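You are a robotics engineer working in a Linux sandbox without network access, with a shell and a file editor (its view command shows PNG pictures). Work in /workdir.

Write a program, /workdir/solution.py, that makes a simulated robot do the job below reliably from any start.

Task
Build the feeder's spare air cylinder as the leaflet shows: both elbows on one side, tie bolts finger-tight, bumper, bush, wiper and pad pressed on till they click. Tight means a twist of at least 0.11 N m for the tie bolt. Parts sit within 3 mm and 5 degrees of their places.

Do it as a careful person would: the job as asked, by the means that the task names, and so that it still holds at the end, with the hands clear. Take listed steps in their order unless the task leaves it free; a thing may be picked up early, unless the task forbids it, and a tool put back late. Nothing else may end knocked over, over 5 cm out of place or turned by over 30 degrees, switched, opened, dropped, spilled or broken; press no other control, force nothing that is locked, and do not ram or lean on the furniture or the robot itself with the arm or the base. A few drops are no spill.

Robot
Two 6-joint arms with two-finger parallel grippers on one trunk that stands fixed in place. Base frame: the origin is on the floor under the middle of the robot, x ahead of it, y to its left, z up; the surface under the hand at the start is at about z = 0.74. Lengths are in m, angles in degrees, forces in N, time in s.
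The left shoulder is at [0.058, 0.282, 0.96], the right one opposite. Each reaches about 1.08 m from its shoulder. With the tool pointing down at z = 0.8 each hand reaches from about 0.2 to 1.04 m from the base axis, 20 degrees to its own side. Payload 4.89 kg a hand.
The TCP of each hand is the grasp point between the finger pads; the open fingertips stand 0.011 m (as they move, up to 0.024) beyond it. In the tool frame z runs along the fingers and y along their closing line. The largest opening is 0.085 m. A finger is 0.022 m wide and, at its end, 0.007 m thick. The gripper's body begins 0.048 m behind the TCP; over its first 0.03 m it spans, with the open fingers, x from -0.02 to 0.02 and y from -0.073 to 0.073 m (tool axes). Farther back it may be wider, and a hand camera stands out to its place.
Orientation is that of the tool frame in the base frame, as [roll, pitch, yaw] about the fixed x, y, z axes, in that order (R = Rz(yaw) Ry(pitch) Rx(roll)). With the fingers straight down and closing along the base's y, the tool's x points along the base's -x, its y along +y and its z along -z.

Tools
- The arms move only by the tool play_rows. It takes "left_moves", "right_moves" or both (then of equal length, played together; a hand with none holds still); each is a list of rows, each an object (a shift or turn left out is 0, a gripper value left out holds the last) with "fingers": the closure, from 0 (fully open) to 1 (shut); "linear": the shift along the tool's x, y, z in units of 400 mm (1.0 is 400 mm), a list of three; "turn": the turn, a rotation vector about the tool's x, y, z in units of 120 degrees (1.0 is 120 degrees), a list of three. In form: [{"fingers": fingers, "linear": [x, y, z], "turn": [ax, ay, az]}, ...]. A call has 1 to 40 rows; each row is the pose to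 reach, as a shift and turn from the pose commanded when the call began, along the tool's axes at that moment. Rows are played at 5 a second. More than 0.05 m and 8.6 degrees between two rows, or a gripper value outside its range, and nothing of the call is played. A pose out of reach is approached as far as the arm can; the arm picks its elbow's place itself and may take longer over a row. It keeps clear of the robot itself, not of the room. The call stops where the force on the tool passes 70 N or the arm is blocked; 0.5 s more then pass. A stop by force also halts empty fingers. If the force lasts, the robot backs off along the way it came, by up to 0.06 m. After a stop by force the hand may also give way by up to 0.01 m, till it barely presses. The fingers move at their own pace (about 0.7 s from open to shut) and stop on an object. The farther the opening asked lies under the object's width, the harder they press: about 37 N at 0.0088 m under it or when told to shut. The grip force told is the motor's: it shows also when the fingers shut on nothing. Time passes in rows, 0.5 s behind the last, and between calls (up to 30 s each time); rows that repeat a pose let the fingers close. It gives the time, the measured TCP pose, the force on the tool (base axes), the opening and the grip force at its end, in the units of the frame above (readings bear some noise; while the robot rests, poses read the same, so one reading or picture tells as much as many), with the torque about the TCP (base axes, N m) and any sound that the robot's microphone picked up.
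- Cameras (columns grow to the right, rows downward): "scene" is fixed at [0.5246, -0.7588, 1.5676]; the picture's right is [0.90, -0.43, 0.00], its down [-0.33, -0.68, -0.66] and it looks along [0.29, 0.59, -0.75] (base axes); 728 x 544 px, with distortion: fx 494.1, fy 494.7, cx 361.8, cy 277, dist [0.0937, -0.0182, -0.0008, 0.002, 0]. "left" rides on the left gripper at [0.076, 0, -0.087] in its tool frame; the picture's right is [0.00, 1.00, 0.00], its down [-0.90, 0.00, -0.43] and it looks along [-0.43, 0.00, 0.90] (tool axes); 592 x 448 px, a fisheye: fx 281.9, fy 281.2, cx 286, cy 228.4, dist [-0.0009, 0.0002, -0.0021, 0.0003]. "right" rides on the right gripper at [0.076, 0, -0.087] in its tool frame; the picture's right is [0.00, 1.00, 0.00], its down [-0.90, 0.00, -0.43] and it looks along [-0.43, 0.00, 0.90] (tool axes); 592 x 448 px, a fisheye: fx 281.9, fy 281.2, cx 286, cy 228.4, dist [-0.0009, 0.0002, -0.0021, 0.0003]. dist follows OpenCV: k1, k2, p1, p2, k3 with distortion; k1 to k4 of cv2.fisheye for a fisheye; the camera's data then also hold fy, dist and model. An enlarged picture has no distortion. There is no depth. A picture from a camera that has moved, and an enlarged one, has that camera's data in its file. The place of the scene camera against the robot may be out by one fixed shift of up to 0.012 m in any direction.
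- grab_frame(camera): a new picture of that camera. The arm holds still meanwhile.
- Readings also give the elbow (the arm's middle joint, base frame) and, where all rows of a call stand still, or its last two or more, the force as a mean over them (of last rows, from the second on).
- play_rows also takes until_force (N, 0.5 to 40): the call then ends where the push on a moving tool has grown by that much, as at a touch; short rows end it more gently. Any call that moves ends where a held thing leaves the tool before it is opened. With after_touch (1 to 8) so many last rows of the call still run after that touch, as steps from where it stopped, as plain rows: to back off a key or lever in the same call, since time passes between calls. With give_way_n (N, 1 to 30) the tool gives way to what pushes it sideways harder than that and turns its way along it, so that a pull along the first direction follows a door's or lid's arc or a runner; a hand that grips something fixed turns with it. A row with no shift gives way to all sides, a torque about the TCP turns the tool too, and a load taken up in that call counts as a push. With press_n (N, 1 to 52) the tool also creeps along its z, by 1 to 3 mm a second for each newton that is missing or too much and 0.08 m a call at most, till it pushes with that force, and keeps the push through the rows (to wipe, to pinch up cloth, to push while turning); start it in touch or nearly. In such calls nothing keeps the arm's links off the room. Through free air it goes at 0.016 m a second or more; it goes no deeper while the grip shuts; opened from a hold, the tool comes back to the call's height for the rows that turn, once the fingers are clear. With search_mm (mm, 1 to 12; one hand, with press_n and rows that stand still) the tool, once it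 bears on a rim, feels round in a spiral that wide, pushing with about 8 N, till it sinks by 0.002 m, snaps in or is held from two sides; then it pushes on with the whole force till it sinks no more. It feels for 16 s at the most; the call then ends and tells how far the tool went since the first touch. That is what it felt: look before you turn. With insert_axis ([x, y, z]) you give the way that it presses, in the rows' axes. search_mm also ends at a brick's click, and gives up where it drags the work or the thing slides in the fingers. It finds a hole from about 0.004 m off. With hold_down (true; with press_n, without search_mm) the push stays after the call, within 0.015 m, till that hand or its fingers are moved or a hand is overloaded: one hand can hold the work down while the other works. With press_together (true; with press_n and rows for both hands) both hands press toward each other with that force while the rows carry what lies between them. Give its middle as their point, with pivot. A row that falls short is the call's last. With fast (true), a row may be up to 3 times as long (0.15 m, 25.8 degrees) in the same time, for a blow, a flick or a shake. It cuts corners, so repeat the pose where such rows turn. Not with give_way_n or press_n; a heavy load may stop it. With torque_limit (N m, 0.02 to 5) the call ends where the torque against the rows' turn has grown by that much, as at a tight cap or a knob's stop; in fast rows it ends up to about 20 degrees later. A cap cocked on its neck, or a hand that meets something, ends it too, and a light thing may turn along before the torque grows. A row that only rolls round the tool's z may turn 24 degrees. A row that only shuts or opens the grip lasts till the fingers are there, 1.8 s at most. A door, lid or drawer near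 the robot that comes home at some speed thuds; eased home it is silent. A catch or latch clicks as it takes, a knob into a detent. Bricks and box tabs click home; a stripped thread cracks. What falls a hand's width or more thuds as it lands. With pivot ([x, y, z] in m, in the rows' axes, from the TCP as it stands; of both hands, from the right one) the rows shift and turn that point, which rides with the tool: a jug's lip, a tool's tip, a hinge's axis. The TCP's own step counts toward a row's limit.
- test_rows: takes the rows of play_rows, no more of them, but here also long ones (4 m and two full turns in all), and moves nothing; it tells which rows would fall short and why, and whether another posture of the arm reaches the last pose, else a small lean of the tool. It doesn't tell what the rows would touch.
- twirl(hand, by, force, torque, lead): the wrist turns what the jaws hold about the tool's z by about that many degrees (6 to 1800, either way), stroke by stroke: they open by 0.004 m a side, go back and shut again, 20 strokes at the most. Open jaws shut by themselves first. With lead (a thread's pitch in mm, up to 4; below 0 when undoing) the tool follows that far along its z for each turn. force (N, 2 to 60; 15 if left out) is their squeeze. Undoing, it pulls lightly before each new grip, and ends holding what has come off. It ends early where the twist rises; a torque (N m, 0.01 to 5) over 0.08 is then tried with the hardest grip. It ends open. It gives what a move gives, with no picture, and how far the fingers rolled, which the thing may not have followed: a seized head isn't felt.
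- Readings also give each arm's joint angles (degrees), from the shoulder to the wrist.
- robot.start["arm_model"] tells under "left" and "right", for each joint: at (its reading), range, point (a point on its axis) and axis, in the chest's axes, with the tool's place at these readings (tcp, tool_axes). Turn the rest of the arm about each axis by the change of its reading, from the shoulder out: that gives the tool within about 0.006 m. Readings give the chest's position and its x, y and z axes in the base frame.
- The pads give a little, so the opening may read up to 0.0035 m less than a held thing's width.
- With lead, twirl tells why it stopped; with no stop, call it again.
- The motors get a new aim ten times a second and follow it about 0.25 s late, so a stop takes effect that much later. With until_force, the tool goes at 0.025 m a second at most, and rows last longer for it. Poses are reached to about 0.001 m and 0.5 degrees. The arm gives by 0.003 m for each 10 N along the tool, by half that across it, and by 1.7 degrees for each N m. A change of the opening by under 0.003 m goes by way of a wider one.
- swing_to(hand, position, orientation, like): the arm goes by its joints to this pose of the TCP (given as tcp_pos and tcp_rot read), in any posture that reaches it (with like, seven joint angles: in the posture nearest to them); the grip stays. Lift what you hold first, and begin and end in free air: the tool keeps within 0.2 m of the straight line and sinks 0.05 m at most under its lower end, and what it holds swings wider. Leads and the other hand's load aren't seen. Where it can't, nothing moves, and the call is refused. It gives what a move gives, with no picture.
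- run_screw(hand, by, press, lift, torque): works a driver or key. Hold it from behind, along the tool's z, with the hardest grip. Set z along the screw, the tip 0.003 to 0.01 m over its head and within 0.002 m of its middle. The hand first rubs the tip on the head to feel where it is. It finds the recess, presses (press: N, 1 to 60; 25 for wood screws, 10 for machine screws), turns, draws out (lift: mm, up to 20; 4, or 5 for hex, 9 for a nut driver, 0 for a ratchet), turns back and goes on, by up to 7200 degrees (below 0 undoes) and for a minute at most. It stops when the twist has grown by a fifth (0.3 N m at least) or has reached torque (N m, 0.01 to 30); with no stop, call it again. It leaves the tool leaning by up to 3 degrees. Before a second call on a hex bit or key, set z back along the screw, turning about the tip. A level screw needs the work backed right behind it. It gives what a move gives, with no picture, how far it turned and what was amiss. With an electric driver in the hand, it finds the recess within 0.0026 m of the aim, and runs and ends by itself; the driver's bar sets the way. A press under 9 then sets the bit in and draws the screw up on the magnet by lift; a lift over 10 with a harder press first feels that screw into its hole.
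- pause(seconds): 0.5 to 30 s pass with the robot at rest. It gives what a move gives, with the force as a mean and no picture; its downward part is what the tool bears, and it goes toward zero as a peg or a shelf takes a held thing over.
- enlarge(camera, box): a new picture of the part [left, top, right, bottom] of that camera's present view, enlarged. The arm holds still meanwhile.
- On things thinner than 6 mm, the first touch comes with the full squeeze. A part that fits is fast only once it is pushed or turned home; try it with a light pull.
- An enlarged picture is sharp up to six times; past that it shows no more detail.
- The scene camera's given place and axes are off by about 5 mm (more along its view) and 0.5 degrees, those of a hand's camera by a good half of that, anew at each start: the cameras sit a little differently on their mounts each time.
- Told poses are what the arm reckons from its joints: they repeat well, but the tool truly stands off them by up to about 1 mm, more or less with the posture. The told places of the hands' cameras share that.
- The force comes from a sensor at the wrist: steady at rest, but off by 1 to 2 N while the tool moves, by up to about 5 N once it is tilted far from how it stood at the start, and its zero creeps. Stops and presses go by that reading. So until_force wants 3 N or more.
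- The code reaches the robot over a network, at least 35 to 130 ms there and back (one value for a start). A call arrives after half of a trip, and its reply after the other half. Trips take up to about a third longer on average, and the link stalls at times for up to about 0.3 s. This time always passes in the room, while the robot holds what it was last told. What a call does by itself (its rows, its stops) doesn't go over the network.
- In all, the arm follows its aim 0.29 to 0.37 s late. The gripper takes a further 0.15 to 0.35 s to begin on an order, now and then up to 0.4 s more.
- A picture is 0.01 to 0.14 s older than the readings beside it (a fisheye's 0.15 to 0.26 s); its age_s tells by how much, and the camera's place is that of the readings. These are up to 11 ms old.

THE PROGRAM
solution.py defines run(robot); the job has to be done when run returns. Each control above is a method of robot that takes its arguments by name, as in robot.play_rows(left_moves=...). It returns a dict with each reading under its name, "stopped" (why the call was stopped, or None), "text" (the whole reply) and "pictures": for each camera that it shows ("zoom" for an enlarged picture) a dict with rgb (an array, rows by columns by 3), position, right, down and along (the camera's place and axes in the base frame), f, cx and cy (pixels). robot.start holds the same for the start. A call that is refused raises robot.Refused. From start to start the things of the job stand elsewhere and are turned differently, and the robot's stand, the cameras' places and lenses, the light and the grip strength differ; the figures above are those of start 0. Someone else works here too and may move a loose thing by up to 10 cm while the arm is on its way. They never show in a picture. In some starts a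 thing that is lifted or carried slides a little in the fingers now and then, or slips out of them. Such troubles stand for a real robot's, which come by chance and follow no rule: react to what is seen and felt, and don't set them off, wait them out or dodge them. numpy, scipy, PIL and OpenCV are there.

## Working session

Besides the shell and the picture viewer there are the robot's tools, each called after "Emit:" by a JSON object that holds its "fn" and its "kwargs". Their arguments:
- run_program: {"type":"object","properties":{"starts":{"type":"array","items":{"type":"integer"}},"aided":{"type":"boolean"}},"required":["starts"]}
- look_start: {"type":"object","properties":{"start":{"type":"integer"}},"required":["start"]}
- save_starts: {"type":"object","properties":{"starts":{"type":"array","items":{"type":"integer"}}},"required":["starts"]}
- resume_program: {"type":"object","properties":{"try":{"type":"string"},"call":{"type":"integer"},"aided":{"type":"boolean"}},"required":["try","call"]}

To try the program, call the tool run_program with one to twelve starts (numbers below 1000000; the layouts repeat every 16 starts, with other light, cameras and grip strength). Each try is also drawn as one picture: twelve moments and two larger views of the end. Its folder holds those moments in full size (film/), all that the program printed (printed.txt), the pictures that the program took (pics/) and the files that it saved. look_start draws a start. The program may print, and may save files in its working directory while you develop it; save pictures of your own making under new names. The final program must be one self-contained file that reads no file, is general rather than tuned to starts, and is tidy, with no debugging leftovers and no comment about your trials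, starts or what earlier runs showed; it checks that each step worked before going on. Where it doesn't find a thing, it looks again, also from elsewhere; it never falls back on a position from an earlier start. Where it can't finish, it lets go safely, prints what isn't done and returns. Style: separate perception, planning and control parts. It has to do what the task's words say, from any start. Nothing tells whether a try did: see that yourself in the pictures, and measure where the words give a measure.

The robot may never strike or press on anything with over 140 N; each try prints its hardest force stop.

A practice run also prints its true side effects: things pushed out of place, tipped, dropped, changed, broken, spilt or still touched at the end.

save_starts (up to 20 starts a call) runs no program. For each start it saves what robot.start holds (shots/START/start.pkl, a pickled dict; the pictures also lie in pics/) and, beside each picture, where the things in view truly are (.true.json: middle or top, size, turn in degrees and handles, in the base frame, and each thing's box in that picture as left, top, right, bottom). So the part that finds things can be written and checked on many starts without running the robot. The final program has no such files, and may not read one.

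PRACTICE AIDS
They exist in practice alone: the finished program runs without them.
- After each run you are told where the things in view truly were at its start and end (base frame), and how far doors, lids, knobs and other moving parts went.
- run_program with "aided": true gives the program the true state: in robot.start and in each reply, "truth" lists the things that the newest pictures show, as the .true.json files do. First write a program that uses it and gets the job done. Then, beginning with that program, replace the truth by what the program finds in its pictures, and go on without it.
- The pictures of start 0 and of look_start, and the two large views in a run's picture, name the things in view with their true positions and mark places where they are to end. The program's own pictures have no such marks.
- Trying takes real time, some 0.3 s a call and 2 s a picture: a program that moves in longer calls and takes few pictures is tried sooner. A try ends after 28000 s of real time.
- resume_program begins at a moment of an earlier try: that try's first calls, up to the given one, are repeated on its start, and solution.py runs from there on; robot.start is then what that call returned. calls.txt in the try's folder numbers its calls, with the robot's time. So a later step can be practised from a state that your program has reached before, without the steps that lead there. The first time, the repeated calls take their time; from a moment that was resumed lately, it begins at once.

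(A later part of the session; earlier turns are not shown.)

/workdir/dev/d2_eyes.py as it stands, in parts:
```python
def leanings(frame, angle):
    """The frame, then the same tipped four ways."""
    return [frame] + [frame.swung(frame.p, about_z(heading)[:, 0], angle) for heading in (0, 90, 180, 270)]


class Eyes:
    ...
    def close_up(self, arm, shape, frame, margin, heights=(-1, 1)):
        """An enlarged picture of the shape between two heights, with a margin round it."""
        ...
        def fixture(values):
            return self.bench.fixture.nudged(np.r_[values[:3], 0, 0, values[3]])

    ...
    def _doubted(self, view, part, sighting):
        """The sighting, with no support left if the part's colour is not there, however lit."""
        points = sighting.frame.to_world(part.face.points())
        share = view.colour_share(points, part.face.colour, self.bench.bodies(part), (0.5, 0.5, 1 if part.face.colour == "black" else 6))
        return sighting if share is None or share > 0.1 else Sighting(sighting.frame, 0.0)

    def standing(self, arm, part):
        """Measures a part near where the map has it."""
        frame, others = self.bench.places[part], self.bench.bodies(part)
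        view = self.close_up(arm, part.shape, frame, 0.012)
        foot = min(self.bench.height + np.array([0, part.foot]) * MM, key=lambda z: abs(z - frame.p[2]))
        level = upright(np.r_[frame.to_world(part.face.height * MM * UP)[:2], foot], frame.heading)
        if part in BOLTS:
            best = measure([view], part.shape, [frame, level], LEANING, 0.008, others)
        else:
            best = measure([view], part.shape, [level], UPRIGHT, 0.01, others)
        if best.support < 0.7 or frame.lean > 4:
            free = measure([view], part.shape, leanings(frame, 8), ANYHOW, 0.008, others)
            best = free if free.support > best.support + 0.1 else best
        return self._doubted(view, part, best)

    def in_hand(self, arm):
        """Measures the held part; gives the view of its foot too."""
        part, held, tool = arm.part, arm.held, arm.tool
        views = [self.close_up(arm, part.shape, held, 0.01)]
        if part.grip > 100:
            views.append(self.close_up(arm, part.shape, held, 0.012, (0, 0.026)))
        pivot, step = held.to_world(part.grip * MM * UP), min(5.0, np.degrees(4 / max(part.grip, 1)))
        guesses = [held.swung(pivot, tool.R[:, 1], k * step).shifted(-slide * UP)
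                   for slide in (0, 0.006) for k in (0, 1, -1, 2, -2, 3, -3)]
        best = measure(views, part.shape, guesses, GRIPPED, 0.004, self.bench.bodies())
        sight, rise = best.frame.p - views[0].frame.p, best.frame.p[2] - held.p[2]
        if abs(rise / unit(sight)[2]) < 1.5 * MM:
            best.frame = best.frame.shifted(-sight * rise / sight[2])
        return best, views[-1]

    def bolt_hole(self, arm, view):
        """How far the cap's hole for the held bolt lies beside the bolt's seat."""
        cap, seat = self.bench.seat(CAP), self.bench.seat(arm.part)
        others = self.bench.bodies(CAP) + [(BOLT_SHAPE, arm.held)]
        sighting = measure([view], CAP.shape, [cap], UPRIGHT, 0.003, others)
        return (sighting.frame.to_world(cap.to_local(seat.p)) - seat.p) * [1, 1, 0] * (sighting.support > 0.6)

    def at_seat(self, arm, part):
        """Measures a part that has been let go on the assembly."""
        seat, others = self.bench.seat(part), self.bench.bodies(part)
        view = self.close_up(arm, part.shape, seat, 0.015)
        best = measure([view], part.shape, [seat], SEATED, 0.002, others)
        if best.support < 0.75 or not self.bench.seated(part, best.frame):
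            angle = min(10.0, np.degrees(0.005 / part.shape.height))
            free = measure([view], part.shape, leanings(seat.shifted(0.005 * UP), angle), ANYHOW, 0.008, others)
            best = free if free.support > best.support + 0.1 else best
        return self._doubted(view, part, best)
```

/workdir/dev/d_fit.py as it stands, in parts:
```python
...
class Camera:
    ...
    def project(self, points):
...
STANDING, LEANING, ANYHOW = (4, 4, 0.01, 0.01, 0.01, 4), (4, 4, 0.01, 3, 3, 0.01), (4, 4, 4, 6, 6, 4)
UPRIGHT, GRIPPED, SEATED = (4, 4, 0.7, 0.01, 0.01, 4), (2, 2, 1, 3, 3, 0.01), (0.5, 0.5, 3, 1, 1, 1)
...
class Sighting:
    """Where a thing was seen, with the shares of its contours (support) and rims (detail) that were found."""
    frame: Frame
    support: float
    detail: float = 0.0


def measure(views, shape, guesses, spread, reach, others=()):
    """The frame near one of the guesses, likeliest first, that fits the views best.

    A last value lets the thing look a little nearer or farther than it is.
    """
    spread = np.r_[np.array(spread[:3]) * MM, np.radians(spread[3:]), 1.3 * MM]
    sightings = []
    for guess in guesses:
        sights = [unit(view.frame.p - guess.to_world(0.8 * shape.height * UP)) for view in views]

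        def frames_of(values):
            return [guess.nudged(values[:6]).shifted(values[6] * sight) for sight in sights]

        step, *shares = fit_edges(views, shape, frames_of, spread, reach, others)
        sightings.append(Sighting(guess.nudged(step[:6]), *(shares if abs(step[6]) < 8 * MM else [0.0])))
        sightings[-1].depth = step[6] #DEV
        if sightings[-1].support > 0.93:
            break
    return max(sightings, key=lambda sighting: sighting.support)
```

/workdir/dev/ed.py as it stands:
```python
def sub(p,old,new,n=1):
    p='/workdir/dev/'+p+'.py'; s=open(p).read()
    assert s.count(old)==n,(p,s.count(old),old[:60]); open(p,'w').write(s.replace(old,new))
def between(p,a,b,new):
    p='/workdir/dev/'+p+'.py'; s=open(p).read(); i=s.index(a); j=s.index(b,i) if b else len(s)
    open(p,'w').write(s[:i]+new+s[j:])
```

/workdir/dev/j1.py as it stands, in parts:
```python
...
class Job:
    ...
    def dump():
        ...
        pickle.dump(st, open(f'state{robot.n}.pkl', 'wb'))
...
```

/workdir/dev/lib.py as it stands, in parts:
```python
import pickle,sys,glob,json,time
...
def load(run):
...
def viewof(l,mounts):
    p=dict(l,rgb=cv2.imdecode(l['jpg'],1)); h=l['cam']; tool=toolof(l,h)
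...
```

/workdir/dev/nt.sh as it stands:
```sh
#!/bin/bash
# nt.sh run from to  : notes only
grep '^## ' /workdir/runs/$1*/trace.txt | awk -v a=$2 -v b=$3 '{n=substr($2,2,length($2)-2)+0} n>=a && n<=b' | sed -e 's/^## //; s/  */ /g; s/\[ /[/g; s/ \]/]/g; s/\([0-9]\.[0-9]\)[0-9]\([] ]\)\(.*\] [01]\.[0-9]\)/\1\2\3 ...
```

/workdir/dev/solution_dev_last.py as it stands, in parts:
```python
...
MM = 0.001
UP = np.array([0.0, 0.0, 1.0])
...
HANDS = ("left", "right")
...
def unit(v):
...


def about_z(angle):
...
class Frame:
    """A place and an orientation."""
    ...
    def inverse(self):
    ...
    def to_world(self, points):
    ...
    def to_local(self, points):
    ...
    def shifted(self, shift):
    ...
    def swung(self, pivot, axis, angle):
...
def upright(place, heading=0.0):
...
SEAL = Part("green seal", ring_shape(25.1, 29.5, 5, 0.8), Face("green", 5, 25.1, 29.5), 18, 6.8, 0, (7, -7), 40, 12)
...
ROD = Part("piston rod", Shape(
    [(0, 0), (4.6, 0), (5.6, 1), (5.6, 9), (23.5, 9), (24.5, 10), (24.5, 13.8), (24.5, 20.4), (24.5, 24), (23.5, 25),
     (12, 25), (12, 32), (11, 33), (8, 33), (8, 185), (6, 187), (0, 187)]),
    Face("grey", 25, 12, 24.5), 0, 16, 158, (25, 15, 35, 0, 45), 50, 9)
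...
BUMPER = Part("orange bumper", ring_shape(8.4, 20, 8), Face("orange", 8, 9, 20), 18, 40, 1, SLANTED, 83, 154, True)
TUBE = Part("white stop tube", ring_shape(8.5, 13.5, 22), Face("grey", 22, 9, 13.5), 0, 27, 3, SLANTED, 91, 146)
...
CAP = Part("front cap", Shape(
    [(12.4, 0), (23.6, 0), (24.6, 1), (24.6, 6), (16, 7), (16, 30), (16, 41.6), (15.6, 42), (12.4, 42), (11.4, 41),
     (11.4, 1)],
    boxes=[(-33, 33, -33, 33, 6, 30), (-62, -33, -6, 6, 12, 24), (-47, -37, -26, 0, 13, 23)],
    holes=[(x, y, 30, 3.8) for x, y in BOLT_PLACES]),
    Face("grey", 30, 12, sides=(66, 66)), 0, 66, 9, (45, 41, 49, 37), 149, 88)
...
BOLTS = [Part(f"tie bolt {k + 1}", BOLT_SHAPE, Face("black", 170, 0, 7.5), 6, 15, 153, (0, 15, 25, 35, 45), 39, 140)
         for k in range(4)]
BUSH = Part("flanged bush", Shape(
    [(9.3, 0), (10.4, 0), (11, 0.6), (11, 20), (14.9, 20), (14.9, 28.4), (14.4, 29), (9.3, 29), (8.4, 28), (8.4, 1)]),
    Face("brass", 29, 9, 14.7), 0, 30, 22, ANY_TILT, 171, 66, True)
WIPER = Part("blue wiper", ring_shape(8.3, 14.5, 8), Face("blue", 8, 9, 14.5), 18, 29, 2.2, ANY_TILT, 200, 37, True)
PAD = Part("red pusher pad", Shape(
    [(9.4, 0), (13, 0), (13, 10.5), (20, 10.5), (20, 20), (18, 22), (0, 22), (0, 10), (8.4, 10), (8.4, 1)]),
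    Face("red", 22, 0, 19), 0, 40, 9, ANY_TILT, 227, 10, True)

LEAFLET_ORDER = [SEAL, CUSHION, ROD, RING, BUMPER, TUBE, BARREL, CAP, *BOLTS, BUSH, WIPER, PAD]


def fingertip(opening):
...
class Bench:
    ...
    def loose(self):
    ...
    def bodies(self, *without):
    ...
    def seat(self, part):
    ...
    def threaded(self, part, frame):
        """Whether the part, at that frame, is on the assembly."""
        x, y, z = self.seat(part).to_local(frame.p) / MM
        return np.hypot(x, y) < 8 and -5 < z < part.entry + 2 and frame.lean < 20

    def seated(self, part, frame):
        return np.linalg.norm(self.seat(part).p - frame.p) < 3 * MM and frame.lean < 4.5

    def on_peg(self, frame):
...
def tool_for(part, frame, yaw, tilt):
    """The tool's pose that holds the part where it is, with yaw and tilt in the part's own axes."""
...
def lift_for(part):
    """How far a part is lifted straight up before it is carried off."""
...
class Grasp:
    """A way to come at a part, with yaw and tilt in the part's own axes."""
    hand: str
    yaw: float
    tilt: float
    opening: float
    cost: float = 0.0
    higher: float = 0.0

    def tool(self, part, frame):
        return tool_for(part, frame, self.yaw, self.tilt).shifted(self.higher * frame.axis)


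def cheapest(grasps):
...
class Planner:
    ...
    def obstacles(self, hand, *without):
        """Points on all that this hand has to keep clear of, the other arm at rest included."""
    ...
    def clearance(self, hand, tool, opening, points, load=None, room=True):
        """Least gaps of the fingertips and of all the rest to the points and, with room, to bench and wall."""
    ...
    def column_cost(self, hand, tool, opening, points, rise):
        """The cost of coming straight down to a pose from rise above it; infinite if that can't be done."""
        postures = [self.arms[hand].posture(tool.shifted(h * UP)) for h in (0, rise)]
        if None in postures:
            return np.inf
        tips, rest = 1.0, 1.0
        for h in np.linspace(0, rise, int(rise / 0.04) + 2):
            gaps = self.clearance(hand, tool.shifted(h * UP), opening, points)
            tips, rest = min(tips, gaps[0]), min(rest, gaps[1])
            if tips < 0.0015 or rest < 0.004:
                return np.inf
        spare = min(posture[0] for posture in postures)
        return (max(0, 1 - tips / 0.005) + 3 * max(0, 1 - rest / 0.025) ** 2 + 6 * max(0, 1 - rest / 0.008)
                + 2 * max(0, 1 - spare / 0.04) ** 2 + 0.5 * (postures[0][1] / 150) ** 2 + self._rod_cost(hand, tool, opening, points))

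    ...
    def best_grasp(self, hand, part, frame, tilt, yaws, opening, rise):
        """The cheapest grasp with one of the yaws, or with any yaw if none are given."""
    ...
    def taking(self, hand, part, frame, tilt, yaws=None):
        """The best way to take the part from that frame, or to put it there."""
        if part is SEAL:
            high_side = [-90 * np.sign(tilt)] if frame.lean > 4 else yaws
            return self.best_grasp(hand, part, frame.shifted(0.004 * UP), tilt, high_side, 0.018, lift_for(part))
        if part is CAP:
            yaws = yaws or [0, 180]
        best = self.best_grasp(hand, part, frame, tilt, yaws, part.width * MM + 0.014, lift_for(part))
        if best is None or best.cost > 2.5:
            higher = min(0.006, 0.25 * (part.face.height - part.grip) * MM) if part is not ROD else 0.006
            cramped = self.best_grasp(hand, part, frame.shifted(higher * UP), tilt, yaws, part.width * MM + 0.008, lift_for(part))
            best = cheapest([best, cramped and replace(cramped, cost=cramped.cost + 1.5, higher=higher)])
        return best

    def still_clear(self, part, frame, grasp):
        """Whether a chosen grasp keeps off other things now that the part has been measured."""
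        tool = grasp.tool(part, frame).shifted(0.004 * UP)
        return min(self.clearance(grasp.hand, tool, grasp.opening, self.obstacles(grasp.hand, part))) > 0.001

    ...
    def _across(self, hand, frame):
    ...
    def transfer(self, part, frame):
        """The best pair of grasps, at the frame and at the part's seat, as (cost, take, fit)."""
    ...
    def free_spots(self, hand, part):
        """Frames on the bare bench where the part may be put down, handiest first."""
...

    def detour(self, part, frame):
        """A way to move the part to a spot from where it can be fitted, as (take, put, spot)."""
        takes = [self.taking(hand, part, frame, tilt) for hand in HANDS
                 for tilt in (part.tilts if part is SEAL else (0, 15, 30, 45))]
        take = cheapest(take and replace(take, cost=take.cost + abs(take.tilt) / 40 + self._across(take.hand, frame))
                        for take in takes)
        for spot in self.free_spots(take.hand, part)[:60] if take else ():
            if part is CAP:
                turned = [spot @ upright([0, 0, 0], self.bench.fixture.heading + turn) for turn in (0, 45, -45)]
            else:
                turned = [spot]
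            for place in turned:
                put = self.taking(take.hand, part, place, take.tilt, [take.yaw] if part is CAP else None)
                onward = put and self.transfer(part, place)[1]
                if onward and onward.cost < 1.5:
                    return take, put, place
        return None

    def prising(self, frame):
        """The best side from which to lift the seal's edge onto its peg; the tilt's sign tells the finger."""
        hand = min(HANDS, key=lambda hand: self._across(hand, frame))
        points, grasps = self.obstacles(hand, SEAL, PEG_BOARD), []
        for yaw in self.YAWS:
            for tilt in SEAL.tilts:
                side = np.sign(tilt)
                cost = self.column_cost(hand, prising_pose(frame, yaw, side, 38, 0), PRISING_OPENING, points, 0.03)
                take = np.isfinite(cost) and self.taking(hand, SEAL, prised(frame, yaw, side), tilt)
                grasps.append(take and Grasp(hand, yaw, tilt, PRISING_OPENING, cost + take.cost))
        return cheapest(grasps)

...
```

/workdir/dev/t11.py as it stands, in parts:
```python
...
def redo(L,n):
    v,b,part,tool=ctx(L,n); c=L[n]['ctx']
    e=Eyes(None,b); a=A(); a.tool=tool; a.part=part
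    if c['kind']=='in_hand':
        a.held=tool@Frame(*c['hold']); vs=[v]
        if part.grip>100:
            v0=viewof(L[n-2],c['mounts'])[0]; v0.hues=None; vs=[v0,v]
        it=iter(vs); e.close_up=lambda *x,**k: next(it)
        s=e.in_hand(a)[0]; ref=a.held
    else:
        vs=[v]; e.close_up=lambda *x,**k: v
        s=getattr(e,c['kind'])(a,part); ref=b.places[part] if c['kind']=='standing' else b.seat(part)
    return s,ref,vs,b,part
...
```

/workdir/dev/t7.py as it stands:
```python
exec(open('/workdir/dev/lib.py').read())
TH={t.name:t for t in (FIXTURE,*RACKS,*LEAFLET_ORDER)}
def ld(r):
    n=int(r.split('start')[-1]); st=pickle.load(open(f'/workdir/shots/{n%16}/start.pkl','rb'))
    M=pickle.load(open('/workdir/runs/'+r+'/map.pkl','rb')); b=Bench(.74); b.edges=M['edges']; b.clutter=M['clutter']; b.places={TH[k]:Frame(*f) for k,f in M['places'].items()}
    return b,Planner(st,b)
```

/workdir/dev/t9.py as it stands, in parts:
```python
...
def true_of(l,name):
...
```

View /workdir/pics/m.png

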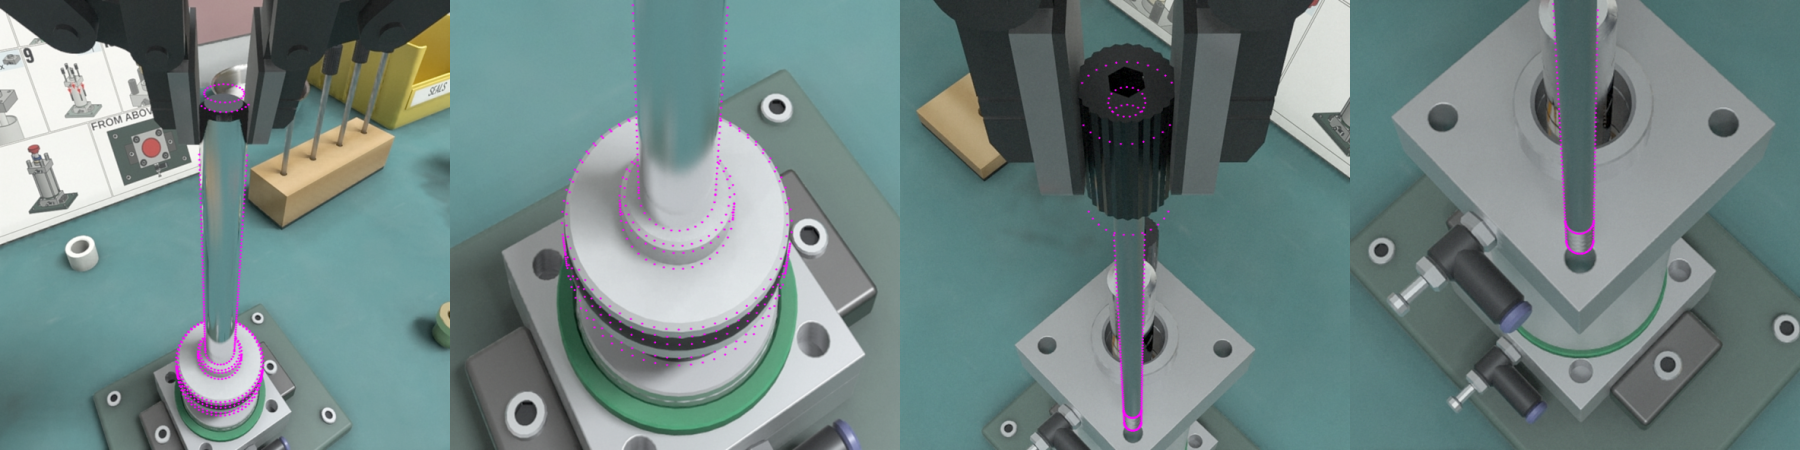

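```bash
cd /workdir; cat > /tmp/e.py <<'EOF'
exec(open('/workdir/dev/ed.py').read())
sub('d_fit','''    detail: float = 0.0
''','''    detail: float = 0.0

    @property
    def score(self):
        return (self.support + self.detail) / 2

    def unless_beaten(self, other):
        return other if other.score > self.score + 0.06 else self
''')
sub('d_fit','''        if sightings[-1].support > 0.93:
            break
    return max(sightings, key=lambda sighting: sighting.support)
''','''        if sightings[-1].score > 0.8:
            break
    return sightings[0].unless_beaten(max(sightings, key=lambda sighting: sighting.score))
''')
between('d2_eyes','    def standing(','    def bolt_hole(','''    def standing(self, arm, part):
        """Measures a part near where the map has it."""
        frame, others = self.bench.places[part], self.bench.bodies(part)
        view = self.close_up(arm, part.shape, frame, 0.012)
        foot = min(self.bench.height + np.array([0, part.foot, part.seat]) * MM, key=lambda z: abs(z - frame.p[2]))
        level = upright(np.r_[frame.to_world(part.face.height * MM * UP)[:2], foot], frame.heading)
        if part in BOLTS:
            best = measure([view], part.shape, [frame, level], LEANING, 0.008, others)
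        else:
            best = measure([view], part.shape, [level], UPRIGHT, 0.01, others)
        if best.support < 0.7 or frame.lean > 4 or abs(foot - frame.p[2]) > 3 * MM:
            best = best.unless_beaten(measure([view], part.shape, leanings(frame, 8), ANYHOW, 0.008, others))
        return self._doubted(view, part, best)

    def in_hand(self, arm):
        """Measures the held part, which may have slid or swung in the fingers; gives the view of its foot too."""
        part, held, tool = arm.part, arm.held, arm.tool
        ends = [(part.shape.height - 0.03, 1), (0, 0.026)] if part.grip > 100 else [(-1, 1)]
        views = [self.close_up(arm, part.shape, held, 0.012, heights) for heights in ends]
        pivot, step = held.to_world(part.grip * MM * UP), min(6.0, np.degrees(4 / max(part.grip, 1)))
        slides = np.arange(0, min(part.shape.height - part.grip * MM + 0.002, 0.025), 0.006)
        slips = sorted(((slide, k) for slide in slides for k in range(-6, 7)), key=lambda slip: slip[0] / 0.006 + abs(slip[1]))
        guesses = [held.swung(pivot, tool.R[:, 1], k * step).shifted(-slide * UP) for slide, k in slips]
        best = measure(views, part.shape, guesses, GRIPPED, 0.004, self.bench.bodies())
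        sight, rise = best.frame.p - views[0].frame.p, best.frame.p[2] - held.p[2]
        if abs(rise / unit(sight)[2]) < 1.5 * MM:
            best.frame = best.frame.shifted(-sight * rise / sight[2])
        return best, views[-1]

''')
sub('d2_eyes','''            free = measure([view], part.shape, leanings(seat.shifted(0.005 * UP), angle), ANYHOW, 0.008, others)
            best = free if free.support > best.support + 0.1 else best
''','''            best = best.unless_beaten(measure([view], part.shape, leanings(seat.shifted(0.005 * UP), angle), ANYHOW, 0.008, others))
''')
sub('t11','''            v0=viewof(L[n-2],c['mounts'])[0]; v0.hues=None; vs=[v0,v]
''','''            l=L[n-2]; v0=viewof(l,c['mounts'])[0]
            sk=part.shape.skin[part.shape.skin[:,2]>part.shape.height-0.03]
            q=v0.project((a.held.to_world(sk)[:,None]+0.012*np.vstack([np.eye(3),-np.eye(3)])).reshape(-1,3))
            h=np.ptp(q,axis=0).max()/2; m=(q.min(0)+q.max(0))/2; lo=np.maximum(m-h,0).astype(int); hi=(m+h).astype(int)
            l=dict(l,jpg=cv2.imencode('.png',cv2.imdecode(l['jpg'],1)[lo[1]:hi[1],lo[0]:hi[0]])[1],cx=l['cx']-lo[0],cy=l['cy']-lo[1])
            vs=[viewof(l,c['mounts'])[0],v]
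''')
EOF
python3 /tmp/e.py
cat > dev/t12.py <<'EOF'
import sys
kind=sys.argv[1]; args=sys.argv[2:]; sys.argv=sys.argv[:1]
exec(open('/workdir/dev/t11.py').read())
for r in args:
    L=load(r if '_' in r else '034_start'+r); out={}
    for n,l in L.items():
        if l.get('ctx',{}).get('kind')!=kind: continue
        t=time.time(); s,ref,vs,b,part=redo(L,n)
        if kind=='standing' and part not in BOLTS: ref=true_of(l,part.name) or ref; ref=Frame(ref.p,about_z(s.frame.heading))
        out[(r,n,part.name)]=(s.support,s.detail,(ref.inverse()@s.frame).p*1000,Rotation.from_matrix((ref.inverse()@s.frame).R).as_rotvec(degrees=True),getattr(s,'depth',0)*1000,time.time()-t)
    pickle.dump(out,open(f'/tmp/{kind}_{r}.pkl','wb'))
EOF
cat > dev/t13.py <<'EOF'
import pickle,glob,sys,numpy as np
from collections import defaultdict
np.set_printoptions(precision=1,suppress=True,linewidth=200)
D={}
for f in sorted(glob.glob(f'/tmp/{sys.argv[1]}_*.pkl')): D.update(pickle.load(open(f,'rb')))
st=defaultdict(list); lim=float(sys.argv[2])
for key,s in D.items():
    st[key[2].rstrip(' 1234')].append(s[:2])
    if np.abs(s[2]).max()>lim+2*(sys.argv[1]=='standing' and 'bolt' in key[2]) or (np.abs(s[3][:2]).max()>3.5 and 'seal' not in key[2]) or s[0]+s[1]<1.3: print(*key,f"{s[0]:.2f}/{s[1]:.2f} {s[2]} {s[3][:2]} D{s[4]:.1f} {s[5]:.1f}s")
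for k,v in st.items(): print(k,*(np.percentile(v,[0,10,50,100],axis=0).T*100).round())
EOF
export OMP_NUM_THREADS=1; time (timeout 570 python3 dev/t12.py in_hand 33 36 32 34 35 37 &  timeout 570 python3 dev/t12.py in_hand 38 39 40 41 42 47; wait); python3 dev/t13.py in_hand 1.8
```

```text
32 259 tie bolt 1 0.92/0.93 [-1.7  2.   0. ] [0.7 0.5] D0.2 0.2s
33 160 piston rod 0.39/0.34 [-22.4   5.9   1.7] [2.  7.4] D-0.2 11.8s
33 200 orange bumper 0.97/0.91 [1.9 0.3 0. ] [2.7 0.1] D-0.2 0.1s
34 174 orange bumper 0.97/0.90 [-1.4  0.4 -4. ] [-0.3  0.5] D-0.8 0.1s
34 346 tie bolt 4 0.94/0.86 [-2.1  0.1 -0. ] [-0.   0.8] D-0.2 0.2s
36 287 tie bolt 1 0.85/0.76 [-0.7  2.9 -8. ] [1.4 0.3] D-0.7 0.5s
38 262 orange bumper 0.97/0.95 [ 1.3 -0.7  2.4] [-19.8 -31.1] D0.2 1.8s
40 129 piston rod 0.86/0.81 [ -1.2   0.2 -13.2] [0.  0.7] D-1.0 1.7s
40 209 piston rod 0.89/0.86 [-2.9  0.1 -2.7] [0.1 1.1] D-2.0 0.2s
41 333 tie bolt 3 0.82/0.74 [-3.1  0.2 -0. ] [0.2 1.6] D0.3 5.2s
green seal [ 97.  98.  98. 100.] [73. 75. 76. 78.]
black cushion [ 94.  95.  98. 100.] [85. 86. 88. 92.]
piston rod [39. 86. 89. 95.] [34. 78. 80. 86.]
brown sensing ring [90. 91. 93. 97.] [85. 86. 88. 94.]
orange bumper [91. 91. 95. 98.] [84. 86. 90. 95.]
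white stop tube [ 75.  76.  82. 100.] [82. 83. 87. 95.]
barrel [89. 90. 92. 96.] [65. 66. 75. 92.]
front cap [69. 73. 80. 89.] [76. 80. 84. 92.]
tie bolt [79. 85. 90. 96.] [69. 74. 83. 93.]
flanged bush [76. 83. 87. 99.] [88. 90. 93. 97.]
blue wiper [ 97.  97.  99. 100.] [91. 91. 92. 94.]
red pusher pad [ 68.  83.  95. 100.] [71. 83. 96. 99.]
real	0m57.978s
user	1m47.860s
sys	0m2.481s
```

```bash
cd /workdir; export OMP_NUM_THREADS=1; A="33 36 32 34 35 37 38 39 40 41 42 47"; time (timeout 570 python3 dev/t12.py standing $A &  timeout 570 python3 dev/t12.py at_seat $A; wait); python3 dev/t13.py standing 1.6; python3 dev/t13.py at_seat 1.6; rm -f pics/m.png; python3 dev/t11.py 41:333 32:259
```

```text
32 74 green seal 0.97/0.78 [-0.4 -0.1  7.7] [-0.1 10.7] D-0.0 0.3s
32 119 piston rod 0.93/0.80 [-1.1 -2.9 -1.3] [-0.4  0.6] D-0.1 0.5s
33 74 green seal 0.98/0.78 [-0.5  0.2  7.7] [-0.1 10.2] D-0.0 0.3s
33 114 black cushion 0.93/0.94 [-1.  -0.4  2.3] [ 0.7 -6.2] D-0.1 0.3s
33 132 piston rod 0.78/0.85 [-1.6  0.9 -0.2] [ 0. -0.] D-0.4 0.3s
33 151 piston rod 0.88/0.81 [-0.5  0.4 -3.2] [0.4 0.8] D0.2 0.5s
33 173 brown sensing ring 0.86/0.80 [-1.9 -0.4 -0.5] [0. 0.] D-0.6 0.2s
33 328 tie bolt 3 0.96/0.84 [ 0.3  5.  -0. ] [1.3 0.3] D-1.3 0.2s
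34 74 green seal 0.98/0.84 [-0.4  0.1  7.4] [ 1.2 11.6] D-0.1 0.3s
35 74 green seal 0.94/0.79 [-0.7  0.5  7. ] [-0.5 10.6] D-0.0 0.3s
36 74 green seal 0.95/0.76 [-0.9  0.6  8.2] [ 0.4 10.9] D0.0 0.3s
36 278 tie bolt 1 0.91/0.79 [ 0.6 10.  -4.8] [ 1.6 -0.5] D-3.4 0.9s
37 75 green seal 0.99/0.84 [-0.7  0.1  8.6] [ 0.5 10.9] D0.0 0.3s
38 94 green seal 0.95/0.85 [-0.7  0.9  8.1] [ 0.1 10.9] D0.0 0.3s
38 410 orange bumper 0.30/0.23 [-16.4  13.    7.3] [0. 0.] D-0.1 0.7s
38 436 orange bumper 0.31/0.26 [-5.4  2.7  2.3] [ 0.7 -2. ] D0.1 0.7s
38 461 orange bumper 0.28/0.30 [-1.7  0.4  6.5] [-0.4  8.9] D-0.1 0.6s
38 486 orange bumper 0.30/0.23 [-2.   0.5  6.5] [1. 9.] D-0.0 0.6s
38 511 orange bumper 0.31/0.15 [-0.4  0.2 12.2] [-1.4  1.6] D0.0 0.6s
38 536 orange bumper 0.31/0.14 [-0.1 -0.  12.4] [-3.2  0.9] D0.0 0.6s
39 74 green seal 0.96/0.79 [-0.2  0.3  8.2] [ 0.  10.3] D0.0 0.3s
39 900 flanged bush 0.03/0.02 [-28.   66.2  -0. ] [ 0. -0.] D0.0 0.6s
40 75 green seal 0.98/0.85 [-0.3  0.4  6.8] [-1.3 11.2] D0.0 0.3s
40 1114 red pusher pad 0.00/0.00 [ 83.8 -10.3  -0. ] [-0.  0.] D0.0 0.5s
41 75 green seal 1.00/0.84 [-0.2  0.4  7.6] [1.6 9. ] D0.0 0.3s
41 183 white stop tube 0.27/0.22 [-77.7  20.1   6.9] [ 1.4 10.2] D0.1 0.6s
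41 233 barrel 0.97/0.80 [-2.1  0.5 -0.2] [-0.  0.] D-0.3 0.4s
41 254 front cap 0.76/0.80 [-2.1 -0.1 -0.1] [0. 0.] D-0.1 0.3s
41 324 tie bolt 3 0.93/0.69 [-5.8 -0.9  0.2] [-0.4  1.8] D-1.5 0.3s
42 74 green seal 0.97/0.79 [0.5 0.1 8.7] [-1.2 11.7] D-0.1 0.3s
47 74 green seal 0.95/0.79 [-0.6  0.2  6.8] [0.2 9.5] D-0.0 0.3s
green seal [ 76.  79.  89. 100.] [58. 68. 74. 85.]
black cushion [ 93.  94.  97. 100.] [79. 80. 88. 94.]
piston rod [77. 78. 89. 94.] [79. 80. 83. 90.]
brown sensing ring [86. 86. 88. 92.] [73. 80. 83. 87.]
orange bumper [28. 30. 91. 93.] [14. 20. 86. 90.]
white stop tube [ 27.  99. 100. 100.] [22. 91. 96. 99.]
barrel [ 97.  98.  98. 100.] [80. 85. 87. 93.]
front cap [76. 81. 87. 90.] [80. 81. 86. 92.]
tie bolt [83. 90. 95. 98.] [59. 66. 74. 92.]
flanged bush [ 3. 81. 89. 95.] [ 2. 90. 94. 97.]
blue wiper [ 89.  95.  98. 100.] [88. 89. 93. 96.]
red pusher pad [  0.  70. 100. 100.] [ 0. 59. 90. 94.]
33 110 black cushion 0.90/0.93 [ 0.3 -0.3  2.5] [ 1.1 -6.2] D-0.2 0.3s
33 147 piston rod 0.85/0.78 [-0.3  1.  -4.2] [0.4 0.8] D1.7 1.2s
33 166 piston rod 0.81/0.79 [ 0.2  0.3 -1.8] [0.5 0.9] D-0.9 0.2s
36 136 piston rod 0.83/0.83 [-0.6 -0.8 -1.7] [0.2 0.4] D0.5 0.2s
36 274 tie bolt 1 0.00/0.00 [-0.7  0.3  0.6] [ 0.6 -0.7] D0.0 0.7s
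37 137 piston rod 0.88/0.81 [-0.3 -0.2 -2.4] [0.3 0.7] D0.6 0.2s
40 215 piston rod 0.89/0.83 [-0.   0.2 -1.9] [0.1 0.5] D0.2 0.2s
41 247 barrel 0.95/0.89 [-0.2 -0.6 -1.9] [-0.1  0.4] D1.7 0.3s
41 317 tie bolt 2 0.84/0.69 [-0.3 -0.2 -2.1] [-0.2  0.4] D0.9 0.2s
41 341 tie bolt 3 0.89/0.82 [-0.3 -0.3 -2.2] [-0.5  0.2] D0.6 0.2s
41 365 tie bolt 4 0.92/0.83 [-0.7 -0.5 -2.3] [-0.1  0.4] D0.8 0.2s
47 134 piston rod 0.84/0.82 [-0.1 -0.1 -1.9] [0.2 0.4] D0.0 0.2s
green seal [ 92.  93.  96. 100.] [68. 70. 72. 80.]
black cushion [81. 87. 93. 96.] [79. 80. 84. 93.]
piston rod [79. 81. 85. 89.] [76. 78. 80. 83.]
brown sensing ring [90. 90. 95. 98.] [79. 82. 84. 91.]
white stop tube [ 96.  96.  98. 100.] [88. 90. 91. 94.]
barrel [93. 95. 97. 98.] [81. 86. 88. 93.]
front cap [81. 82. 85. 91.] [84. 85. 86. 90.]
tie bolt [ 0. 85. 91. 98.] [ 0. 66. 75. 93.]
blue wiper [ 89.  94.  96. 100.] [90. 93. 95. 99.]
41:333 tie bolt 3 d=[-3.1  0.2 -0. ] r=[ 0.2  1.6 -0. ] 0.82 D 0.3 hues None
32:259 tie bolt 1 d=[-1.7  2.   0. ] r=[ 0.7  0.5 -0. ] 0.92 D 0.2 hues None
real	0m46.538s
user	1m12.037s
sys	0m1.200s
```

View /workdir/pics/m.png

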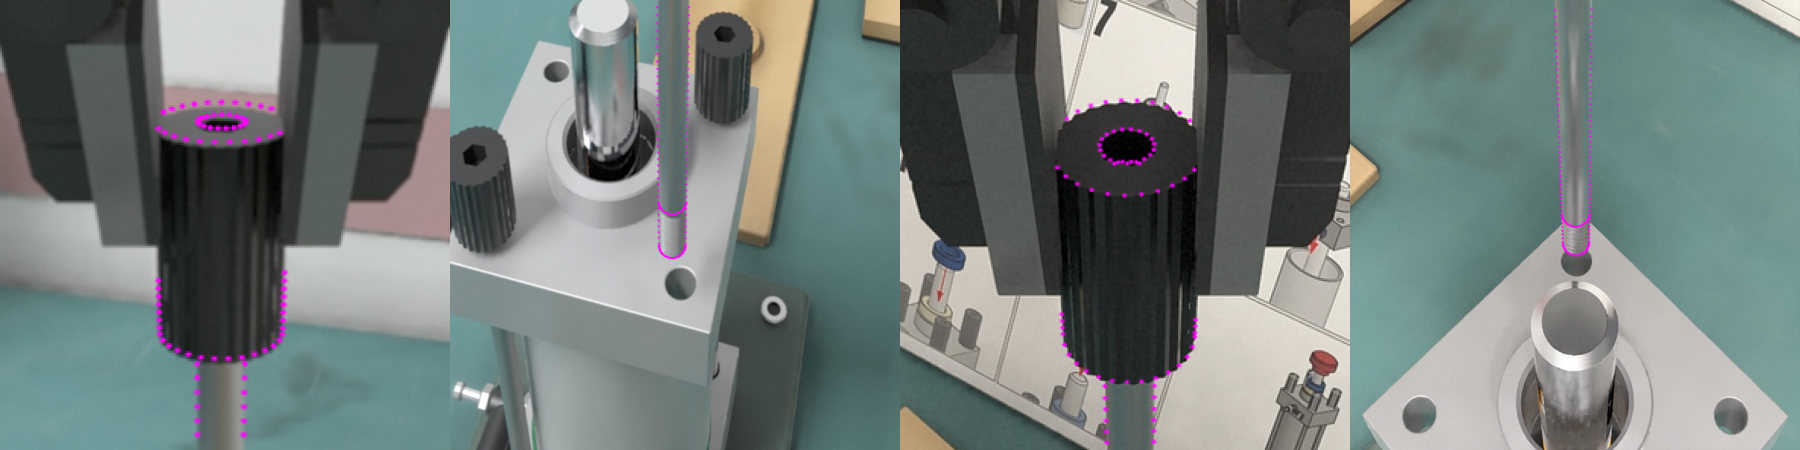

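```bash
cd /workdir; cat > /tmp/a.py <<'EOF'
exec(open('/workdir/dev/t7.py').read())
np.set_printoptions(precision=1)
for r in ('034_start47','028_start31'):
    b,P=ld(r)
    for p in LEAFLET_ORDER[:7]: b.places[p]=b.seat(p); b.fitted.add(p)
    f=b.places[CAP]; print(r,f.p*1000,f.heading,b.fixture.p*1000,b.fixture.heading, {t.name:(x.p[:2]*1000).round().tolist() for t,x in b.places.items() if t in b.loose() and t not in BOLTS})
    for h in HANDS:
        pts=P.obstacles(h,CAP)
        for tilt in (0,15,30,45):
            print(h,tilt,[(yaw,np.array([P.clearance(h,tool_for(CAP,f.shifted(up*UP),yaw,tilt),o,pts) for up,o in ((0,.08),(.005,.074))]).ravel().__mul__(1000).round(1).tolist()) for yaw in (0,180)])
    print(P.transfer(CAP,f)); print(P.detour(CAP,f))
EOF
python3 /tmp/a.py; ls runs/034_start47 | head -20; dev/nt.sh 034_start47 205 260 150
```

```text
034_start47 [724.  -35.2 740. ] -69.63393174663514 [825.1 -40.3 740. ] -1.2657765038419713 {'piston stand': [926.0, 209.0], 'peg board': [674.0, 235.0], 'bolt holder': [897.0, -228.0], 'blue wiper': [681.0, 125.0], 'red pusher pad': [990.0, -362.0], 'front cap': [724.0, -35.0], 'flanged bush': [981.0, -245.0]}
left 0 [(0, [1.8, 0.7, 0.6, 0.7]), (180, [1.8, 0.7, 0.6, 0.7])]
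left 15 [(0, [0.0, 6.0, 0.0, 7.9]), (180, [1.9, 0.0, 1.1, 0.0])]
left 30 [(0, [0.0, 14.0, 0.0, 14.7]), (180, [0.0, 0.0, 0.0, 0.0])]
left 45 [(0, [1.9, 5.2, 0.0, 10.2]), (180, [-1000.0, -1000.0, -1000.0, -1000.0])]
right 0 [(0, [1.8, 0.7, 0.6, 0.7]), (180, [1.8, 0.7, 0.6, 0.7])]
right 15 [(0, [0.0, 6.0, 0.0, 7.9]), (180, [1.9, 0.0, 1.1, 0.0])]
right 30 [(0, [0.0, 14.0, 0.0, 14.7]), (180, [0.0, 0.0, 0.0, 0.0])]
right 45 [(0, [1.9, 5.2, 0.0, 10.2]), (180, [0.0, 0.0, 0.0, 0.0])]
(np.float64(2.6685601621852886), Grasp(hand='left', yaw=0, tilt=41, opening=0.08, cost=np.float64(1.2796433251474102), higher=0.0), Grasp(hand='left', yaw=0, tilt=41, opening=0.07300000000000001, cost=np.float64(0.8129318391440535), higher=0.0))
(Grasp(hand='left', yaw=0, tilt=45, opening=0.08, cost=np.float64(5.99921143299638), higher=0.0), Grasp(hand='left', yaw=0, tilt=45, opening=0.08, cost=np.float64(0.29618668178118107), higher=0.0), Frame(p=array([0.5, 0.2, 0.7]), R=array([[ 1.,  0.,  0.],
       [-0.,  1.,  0.],
       [ 0.,  0.,  1.]])))
028_start31 [722.  -32.3 740. ] -69.59389316413584 [823.4 -36.9 740. ] -0.16220469894588604 {'piston stand': [923.0, 211.0], 'peg board': [673.0, 239.0], 'bolt holder': [897.0, -226.0], 'blue wiper': [679.0, 127.0], 'red pusher pad': [989.0, -359.0], 'front cap': [722.0, -32.0], 'flanged bush': [980.0, -244.0]}
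left 0 [(0, [1.8, 0.7, 1.2, 0.7]), (180, [1.8, 0.7, 1.2, 0.7])]
left 15 [(0, [0.0, 6.0, 0.0, 7.9]), (180, [2.4, 0.0, 1.8, 0.0])]
left 30 [(0, [0.0, 13.9, 0.0, 14.6]), (180, [0.0, 0.0, 0.0, 0.0])]
left 45 [(0, [2.4, 5.4, 0.1, 10.2]), (180, [-1000.0, -1000.0, -1000.0, -1000.0])]
right 0 [(0, [1.8, 0.7, 1.2, 0.7]), (180, [1.8, 0.7, 1.2, 0.7])]
right 15 [(0, [0.0, 6.0, 0.0, 7.9]), (180, [2.4, 0.0, 1.8, 0.0])]
right 30 [(0, [0.0, 13.9, 0.0, 14.6]), (180, [0.0, 0.0, 0.0, 0.0])]
right 45 [(0, [2.4, 5.4, 0.1, 10.2]), (180, [0.0, 0.0, 0.0, 0.0])]
(np.float64(2.5548209275733647), Grasp(hand='left', yaw=0, tilt=41, opening=0.08, cost=np.float64(1.179381650274279), higher=0.0), Grasp(hand='left', yaw=0, tilt=41, opening=0.07300000000000001, cost=np.float64(0.8137835179780485), higher=0.0))
(Grasp(hand='left', yaw=0, tilt=45, opening=0.08, cost=np.float64(5.6580415010561165), higher=0.0), Grasp(hand='left', yaw=0, tilt=45, opening=0.08, cost=np.float64(0.29627203516505907), higher=0.0), Frame(p=array([0.5, 0.3, 0.7]), R=array([[ 1.,  0.,  0.],
       [-0.,  1.,  0.],
       [ 0.,  0.,  1.]])))
calls.txt
film
film.png
log.pkl
map.pkl
pics
printed.txt
solution.py
trace.txt
[206] seen barrel l [-75. 45. -0.] d=[1.0 1.41 -0.25] r=[0. -0. -0.06] 0.98 ([0.943, -0.058, 0.795], 0.74, 0)
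[213] hand [-15. 45. -0.] d=[0.1 -1.06 0.] r=[-0.35 -0.05 0.01] 0.95
[217] peck [0. 0.] d=[-0.21 -0.03 -0.15] r=[-0.33 -0.12 -0.11] [-2.4, -2.0, 8.3] 0
[222] placed d=[-0.0 -0.02 -0.26] r=[0.05 -0.11 -0.] 0.98 clicks 0 ([0.825, -0.04, 0.84], 0.785, 0)
[226] PRINT Trying again: there is no room to take the front cap.
[229] PRINT Trying again: there is no room to take the front cap.
[232] PRINT Trying again: there is no room to take the front cap.
[235] PRINT Trying again: there is no room to take the front cap.
[238] PRINT Trying again: there is no room to take the front cap.
[241] PRINT Trying again: there is no room to take the front cap.
[244] PRINT Trying again: there is no room to take the front cap.
[244] PRINT Stopped: the front cap could not be fitted.
[245] PRINT Not done: the front cap is not fitted; the tie bolt 1 is not fitted; the tie bolt 2 is not fitted; the tie bolt 3 is not fitted; the tie b
[246] PRINT calls 246 real 583 cpu 53
```

View /workdir/shots/15/pics/000_scene.png

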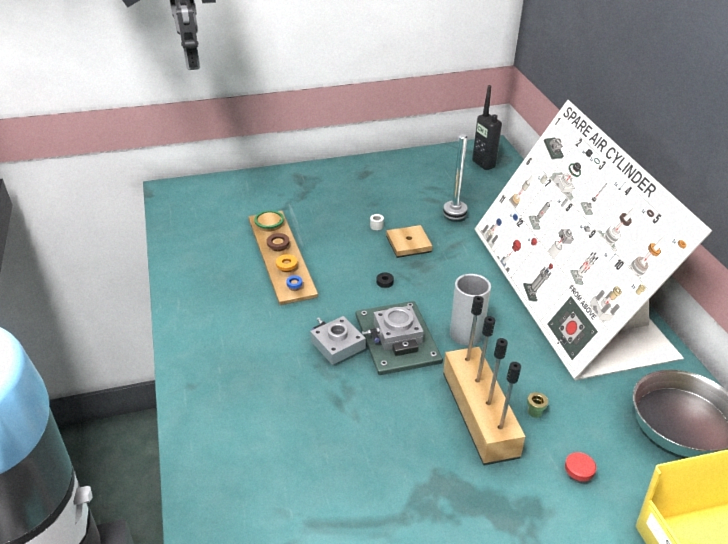

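```bash
cd /workdir; cat > /tmp/e.py <<'EOF'
exec(open('/workdir/dev/ed.py').read())
# planning
sub('e_plan','''    """A way to come at a part, with yaw and tilt in the part's own axes."""''','''    """A way to come at a part, with yaw, tilt and the offset from the usual grip in the part's own axes."""''')
sub('e_plan','''    higher: float = 0.0

    def tool(self, part, frame):
        return tool_for(part, frame, self.yaw, self.tilt).shifted(self.higher * frame.axis)
''','''    offset: tuple = (0.0, 0.0, 0.0)

    def tool(self, part, frame):
        return tool_for(part, frame @ upright(self.offset), self.yaw, self.tilt)
''')
between('e_plan','''        if best is None or best.cost > 2.5:
            higher''','''    def still_clear''','''        higher = 0.006 if part is ROD else min(0.006, 0.25 * (part.face.height - part.grip) * MM)
        offsets = [(0, 0, higher)] + [(-0.009, 0, 0), (-0.009, 0, higher), (-0.016, 0, higher)] * (part is CAP)
        for offset in offsets:
            if best is None or best.cost > 2.5:
                cramped = self.best_grasp(hand, part, frame @ upright(offset), tilt, yaws, part.width * MM + 0.008, lift_for(part))
                best = cheapest([best, cramped and replace(cramped, cost=cramped.cost + 1.0, offset=offset)])
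        return best

''')
sub('e_plan','''        return (max(0, 1 - tips / 0.005) + 3''','''        return (3 * max(0, 1 - tips / 0.005) + 3''') if 0 else None
between('e_plan','''    def detour(self''','''    def prising(''','''    def putting_down(self, part, grasp):
        """Where, on the bare bench, a part held with that grasp can be put so that it can be fitted from there."""
        for spot in self.free_spots(grasp.hand, part)[:60]:
            for turn in (0, 45, -45) if part is CAP else (0,):
                place = spot @ upright([0, 0, 0], self.bench.fixture.heading + turn)
                put = self.taking(grasp.hand, part, place, grasp.tilt, [grasp.yaw] if part is CAP else None)
                onward = put and self.transfer(part, place)[1]
                if onward and onward.cost < 1.5:
                    return place @ upright([0, 0, 0], put.yaw - grasp.yaw)
        return None

    def detour(self, part, frame):
        """A way to move a part that cannot be fitted from where it stands, as (take, new frame)."""
        takes = [self.taking(hand, part, frame, tilt) for hand in HANDS
                 for tilt in (part.tilts if part is SEAL else (0, 15, 30, 45))]
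        for take in sorted(filter(None, takes), key=lambda take: take.cost + abs(take.tilt) / 40 + self._across(take.hand, frame))[:4]:
            place = self.putting_down(part, take)
            if place:
                return take, place
        return None

''')
# bench
sub('b_shape','''        return np.linalg.norm(self.seat(part).p - frame.p) < 3 * MM and frame.lean < 4.5
''','''        x, y, z = self.seat(part).to_local(frame.p)
        return np.linalg.norm([x, y, max(z, 0.0)]) < 3 * MM and frame.lean < 4.5
''')
sub('b_shape','''*BOLTS, BUSH, WIPER, PAD]
''','''*BOLTS, BUSH, WIPER, PAD]
CLICKED_BENEATH = {TUBE: BUMPER, WIPER: BUSH}
''')
EOF
python3 /tmp/e.py; cat dev/t6.py
```

```text
exec(open('/workdir/dev/lib.py').read())
TH={t.name:t for t in (FIXTURE,*RACKS,*LEAFLET_ORDER)}
pat=sys.argv[2] if len(sys.argv)>2 else '027_*'
for r in sorted(glob.glob('/workdir/runs/'+pat))[int(sys.argv[1])::2]:
    n=int(r.split('start')[-1]); st=pickle.load(open(f'/workdir/shots/{n%16}/start.pkl','rb'))
    M=pickle.load(open(r+'/map.pkl','rb')); b=Bench(.74); b.edges=M['edges']; b.clutter=M['clutter']; b.places={TH[k]:Frame(*f) for k,f in M['places'].items()}
    P=Planner(st,b); out=[]; t0=time.time()
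    out.append('views '+str([len(list(P.viewpoints(h,b.fixture.p+.04*UP))) for h in HANDS]))
    for part in LEAFLET_ORDER:
        nm=part.name.split()[-1]
        if part is SEAL:
            g=P.prising(b.places[SEAL]); out.append(f'prise {g.yaw} {g.tilt} {g.cost:.1f}'); b.places[SEAL]=prised(b.places[SEAL],g.yaw,np.sign(g.tilt))
        f=b.places[part]; c,t,q=P.transfer(part,f)
        if not t or c>6:
            d=P.detour(part,f); out.append(f'{nm.upper()} {c:.1f} DETOUR '+(f'{d[0].hand[0]} t{d[0].tilt} c{d[0].cost:.1f} {d[2].p[:2].round(2)}' if d else 'NONE'))
            if d: f=b.places[part]=d[2]; c,t,q=P.transfer(part,f)
        if t:
            tool=t.tool(part,f); hold=tool.inverse()@f
            r1=P.route(t.hand,P.lookout(t.hand,*f.p[:2]),P.arms[t.hand].within_reach(tool.shifted((part.shape.height-part.grip*MM+.03)*UP)),t.opening)
            del b.places[part]
            r2=P.route(t.hand,tool.shifted(lift_for(part)*UP),q.tool(part,b.seat(part).shifted((part.entry*MM+HOVER)*UP)),part.width*MM,(part.shape,hold))
            out.append(f'{nm} {t.hand[0]}{t.tilt} {t.cost:.1f}/{q.cost:.1f}'+('' if r1 else ' NOROUTE1')+('' if r2 else ' NOROUTE2'))
        b.places[part]=b.seat(part); b.fitted.add(part)
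        if part is BOLTS[3]: out.append('turn '+' '.join(f'{g.hand[0]}{g.cost:.1f}' if g else 'NONE' for g in [P.turning(x) for x in BOLTS]))
    print(n,round(time.time()-t0),'; '.join(out))
```

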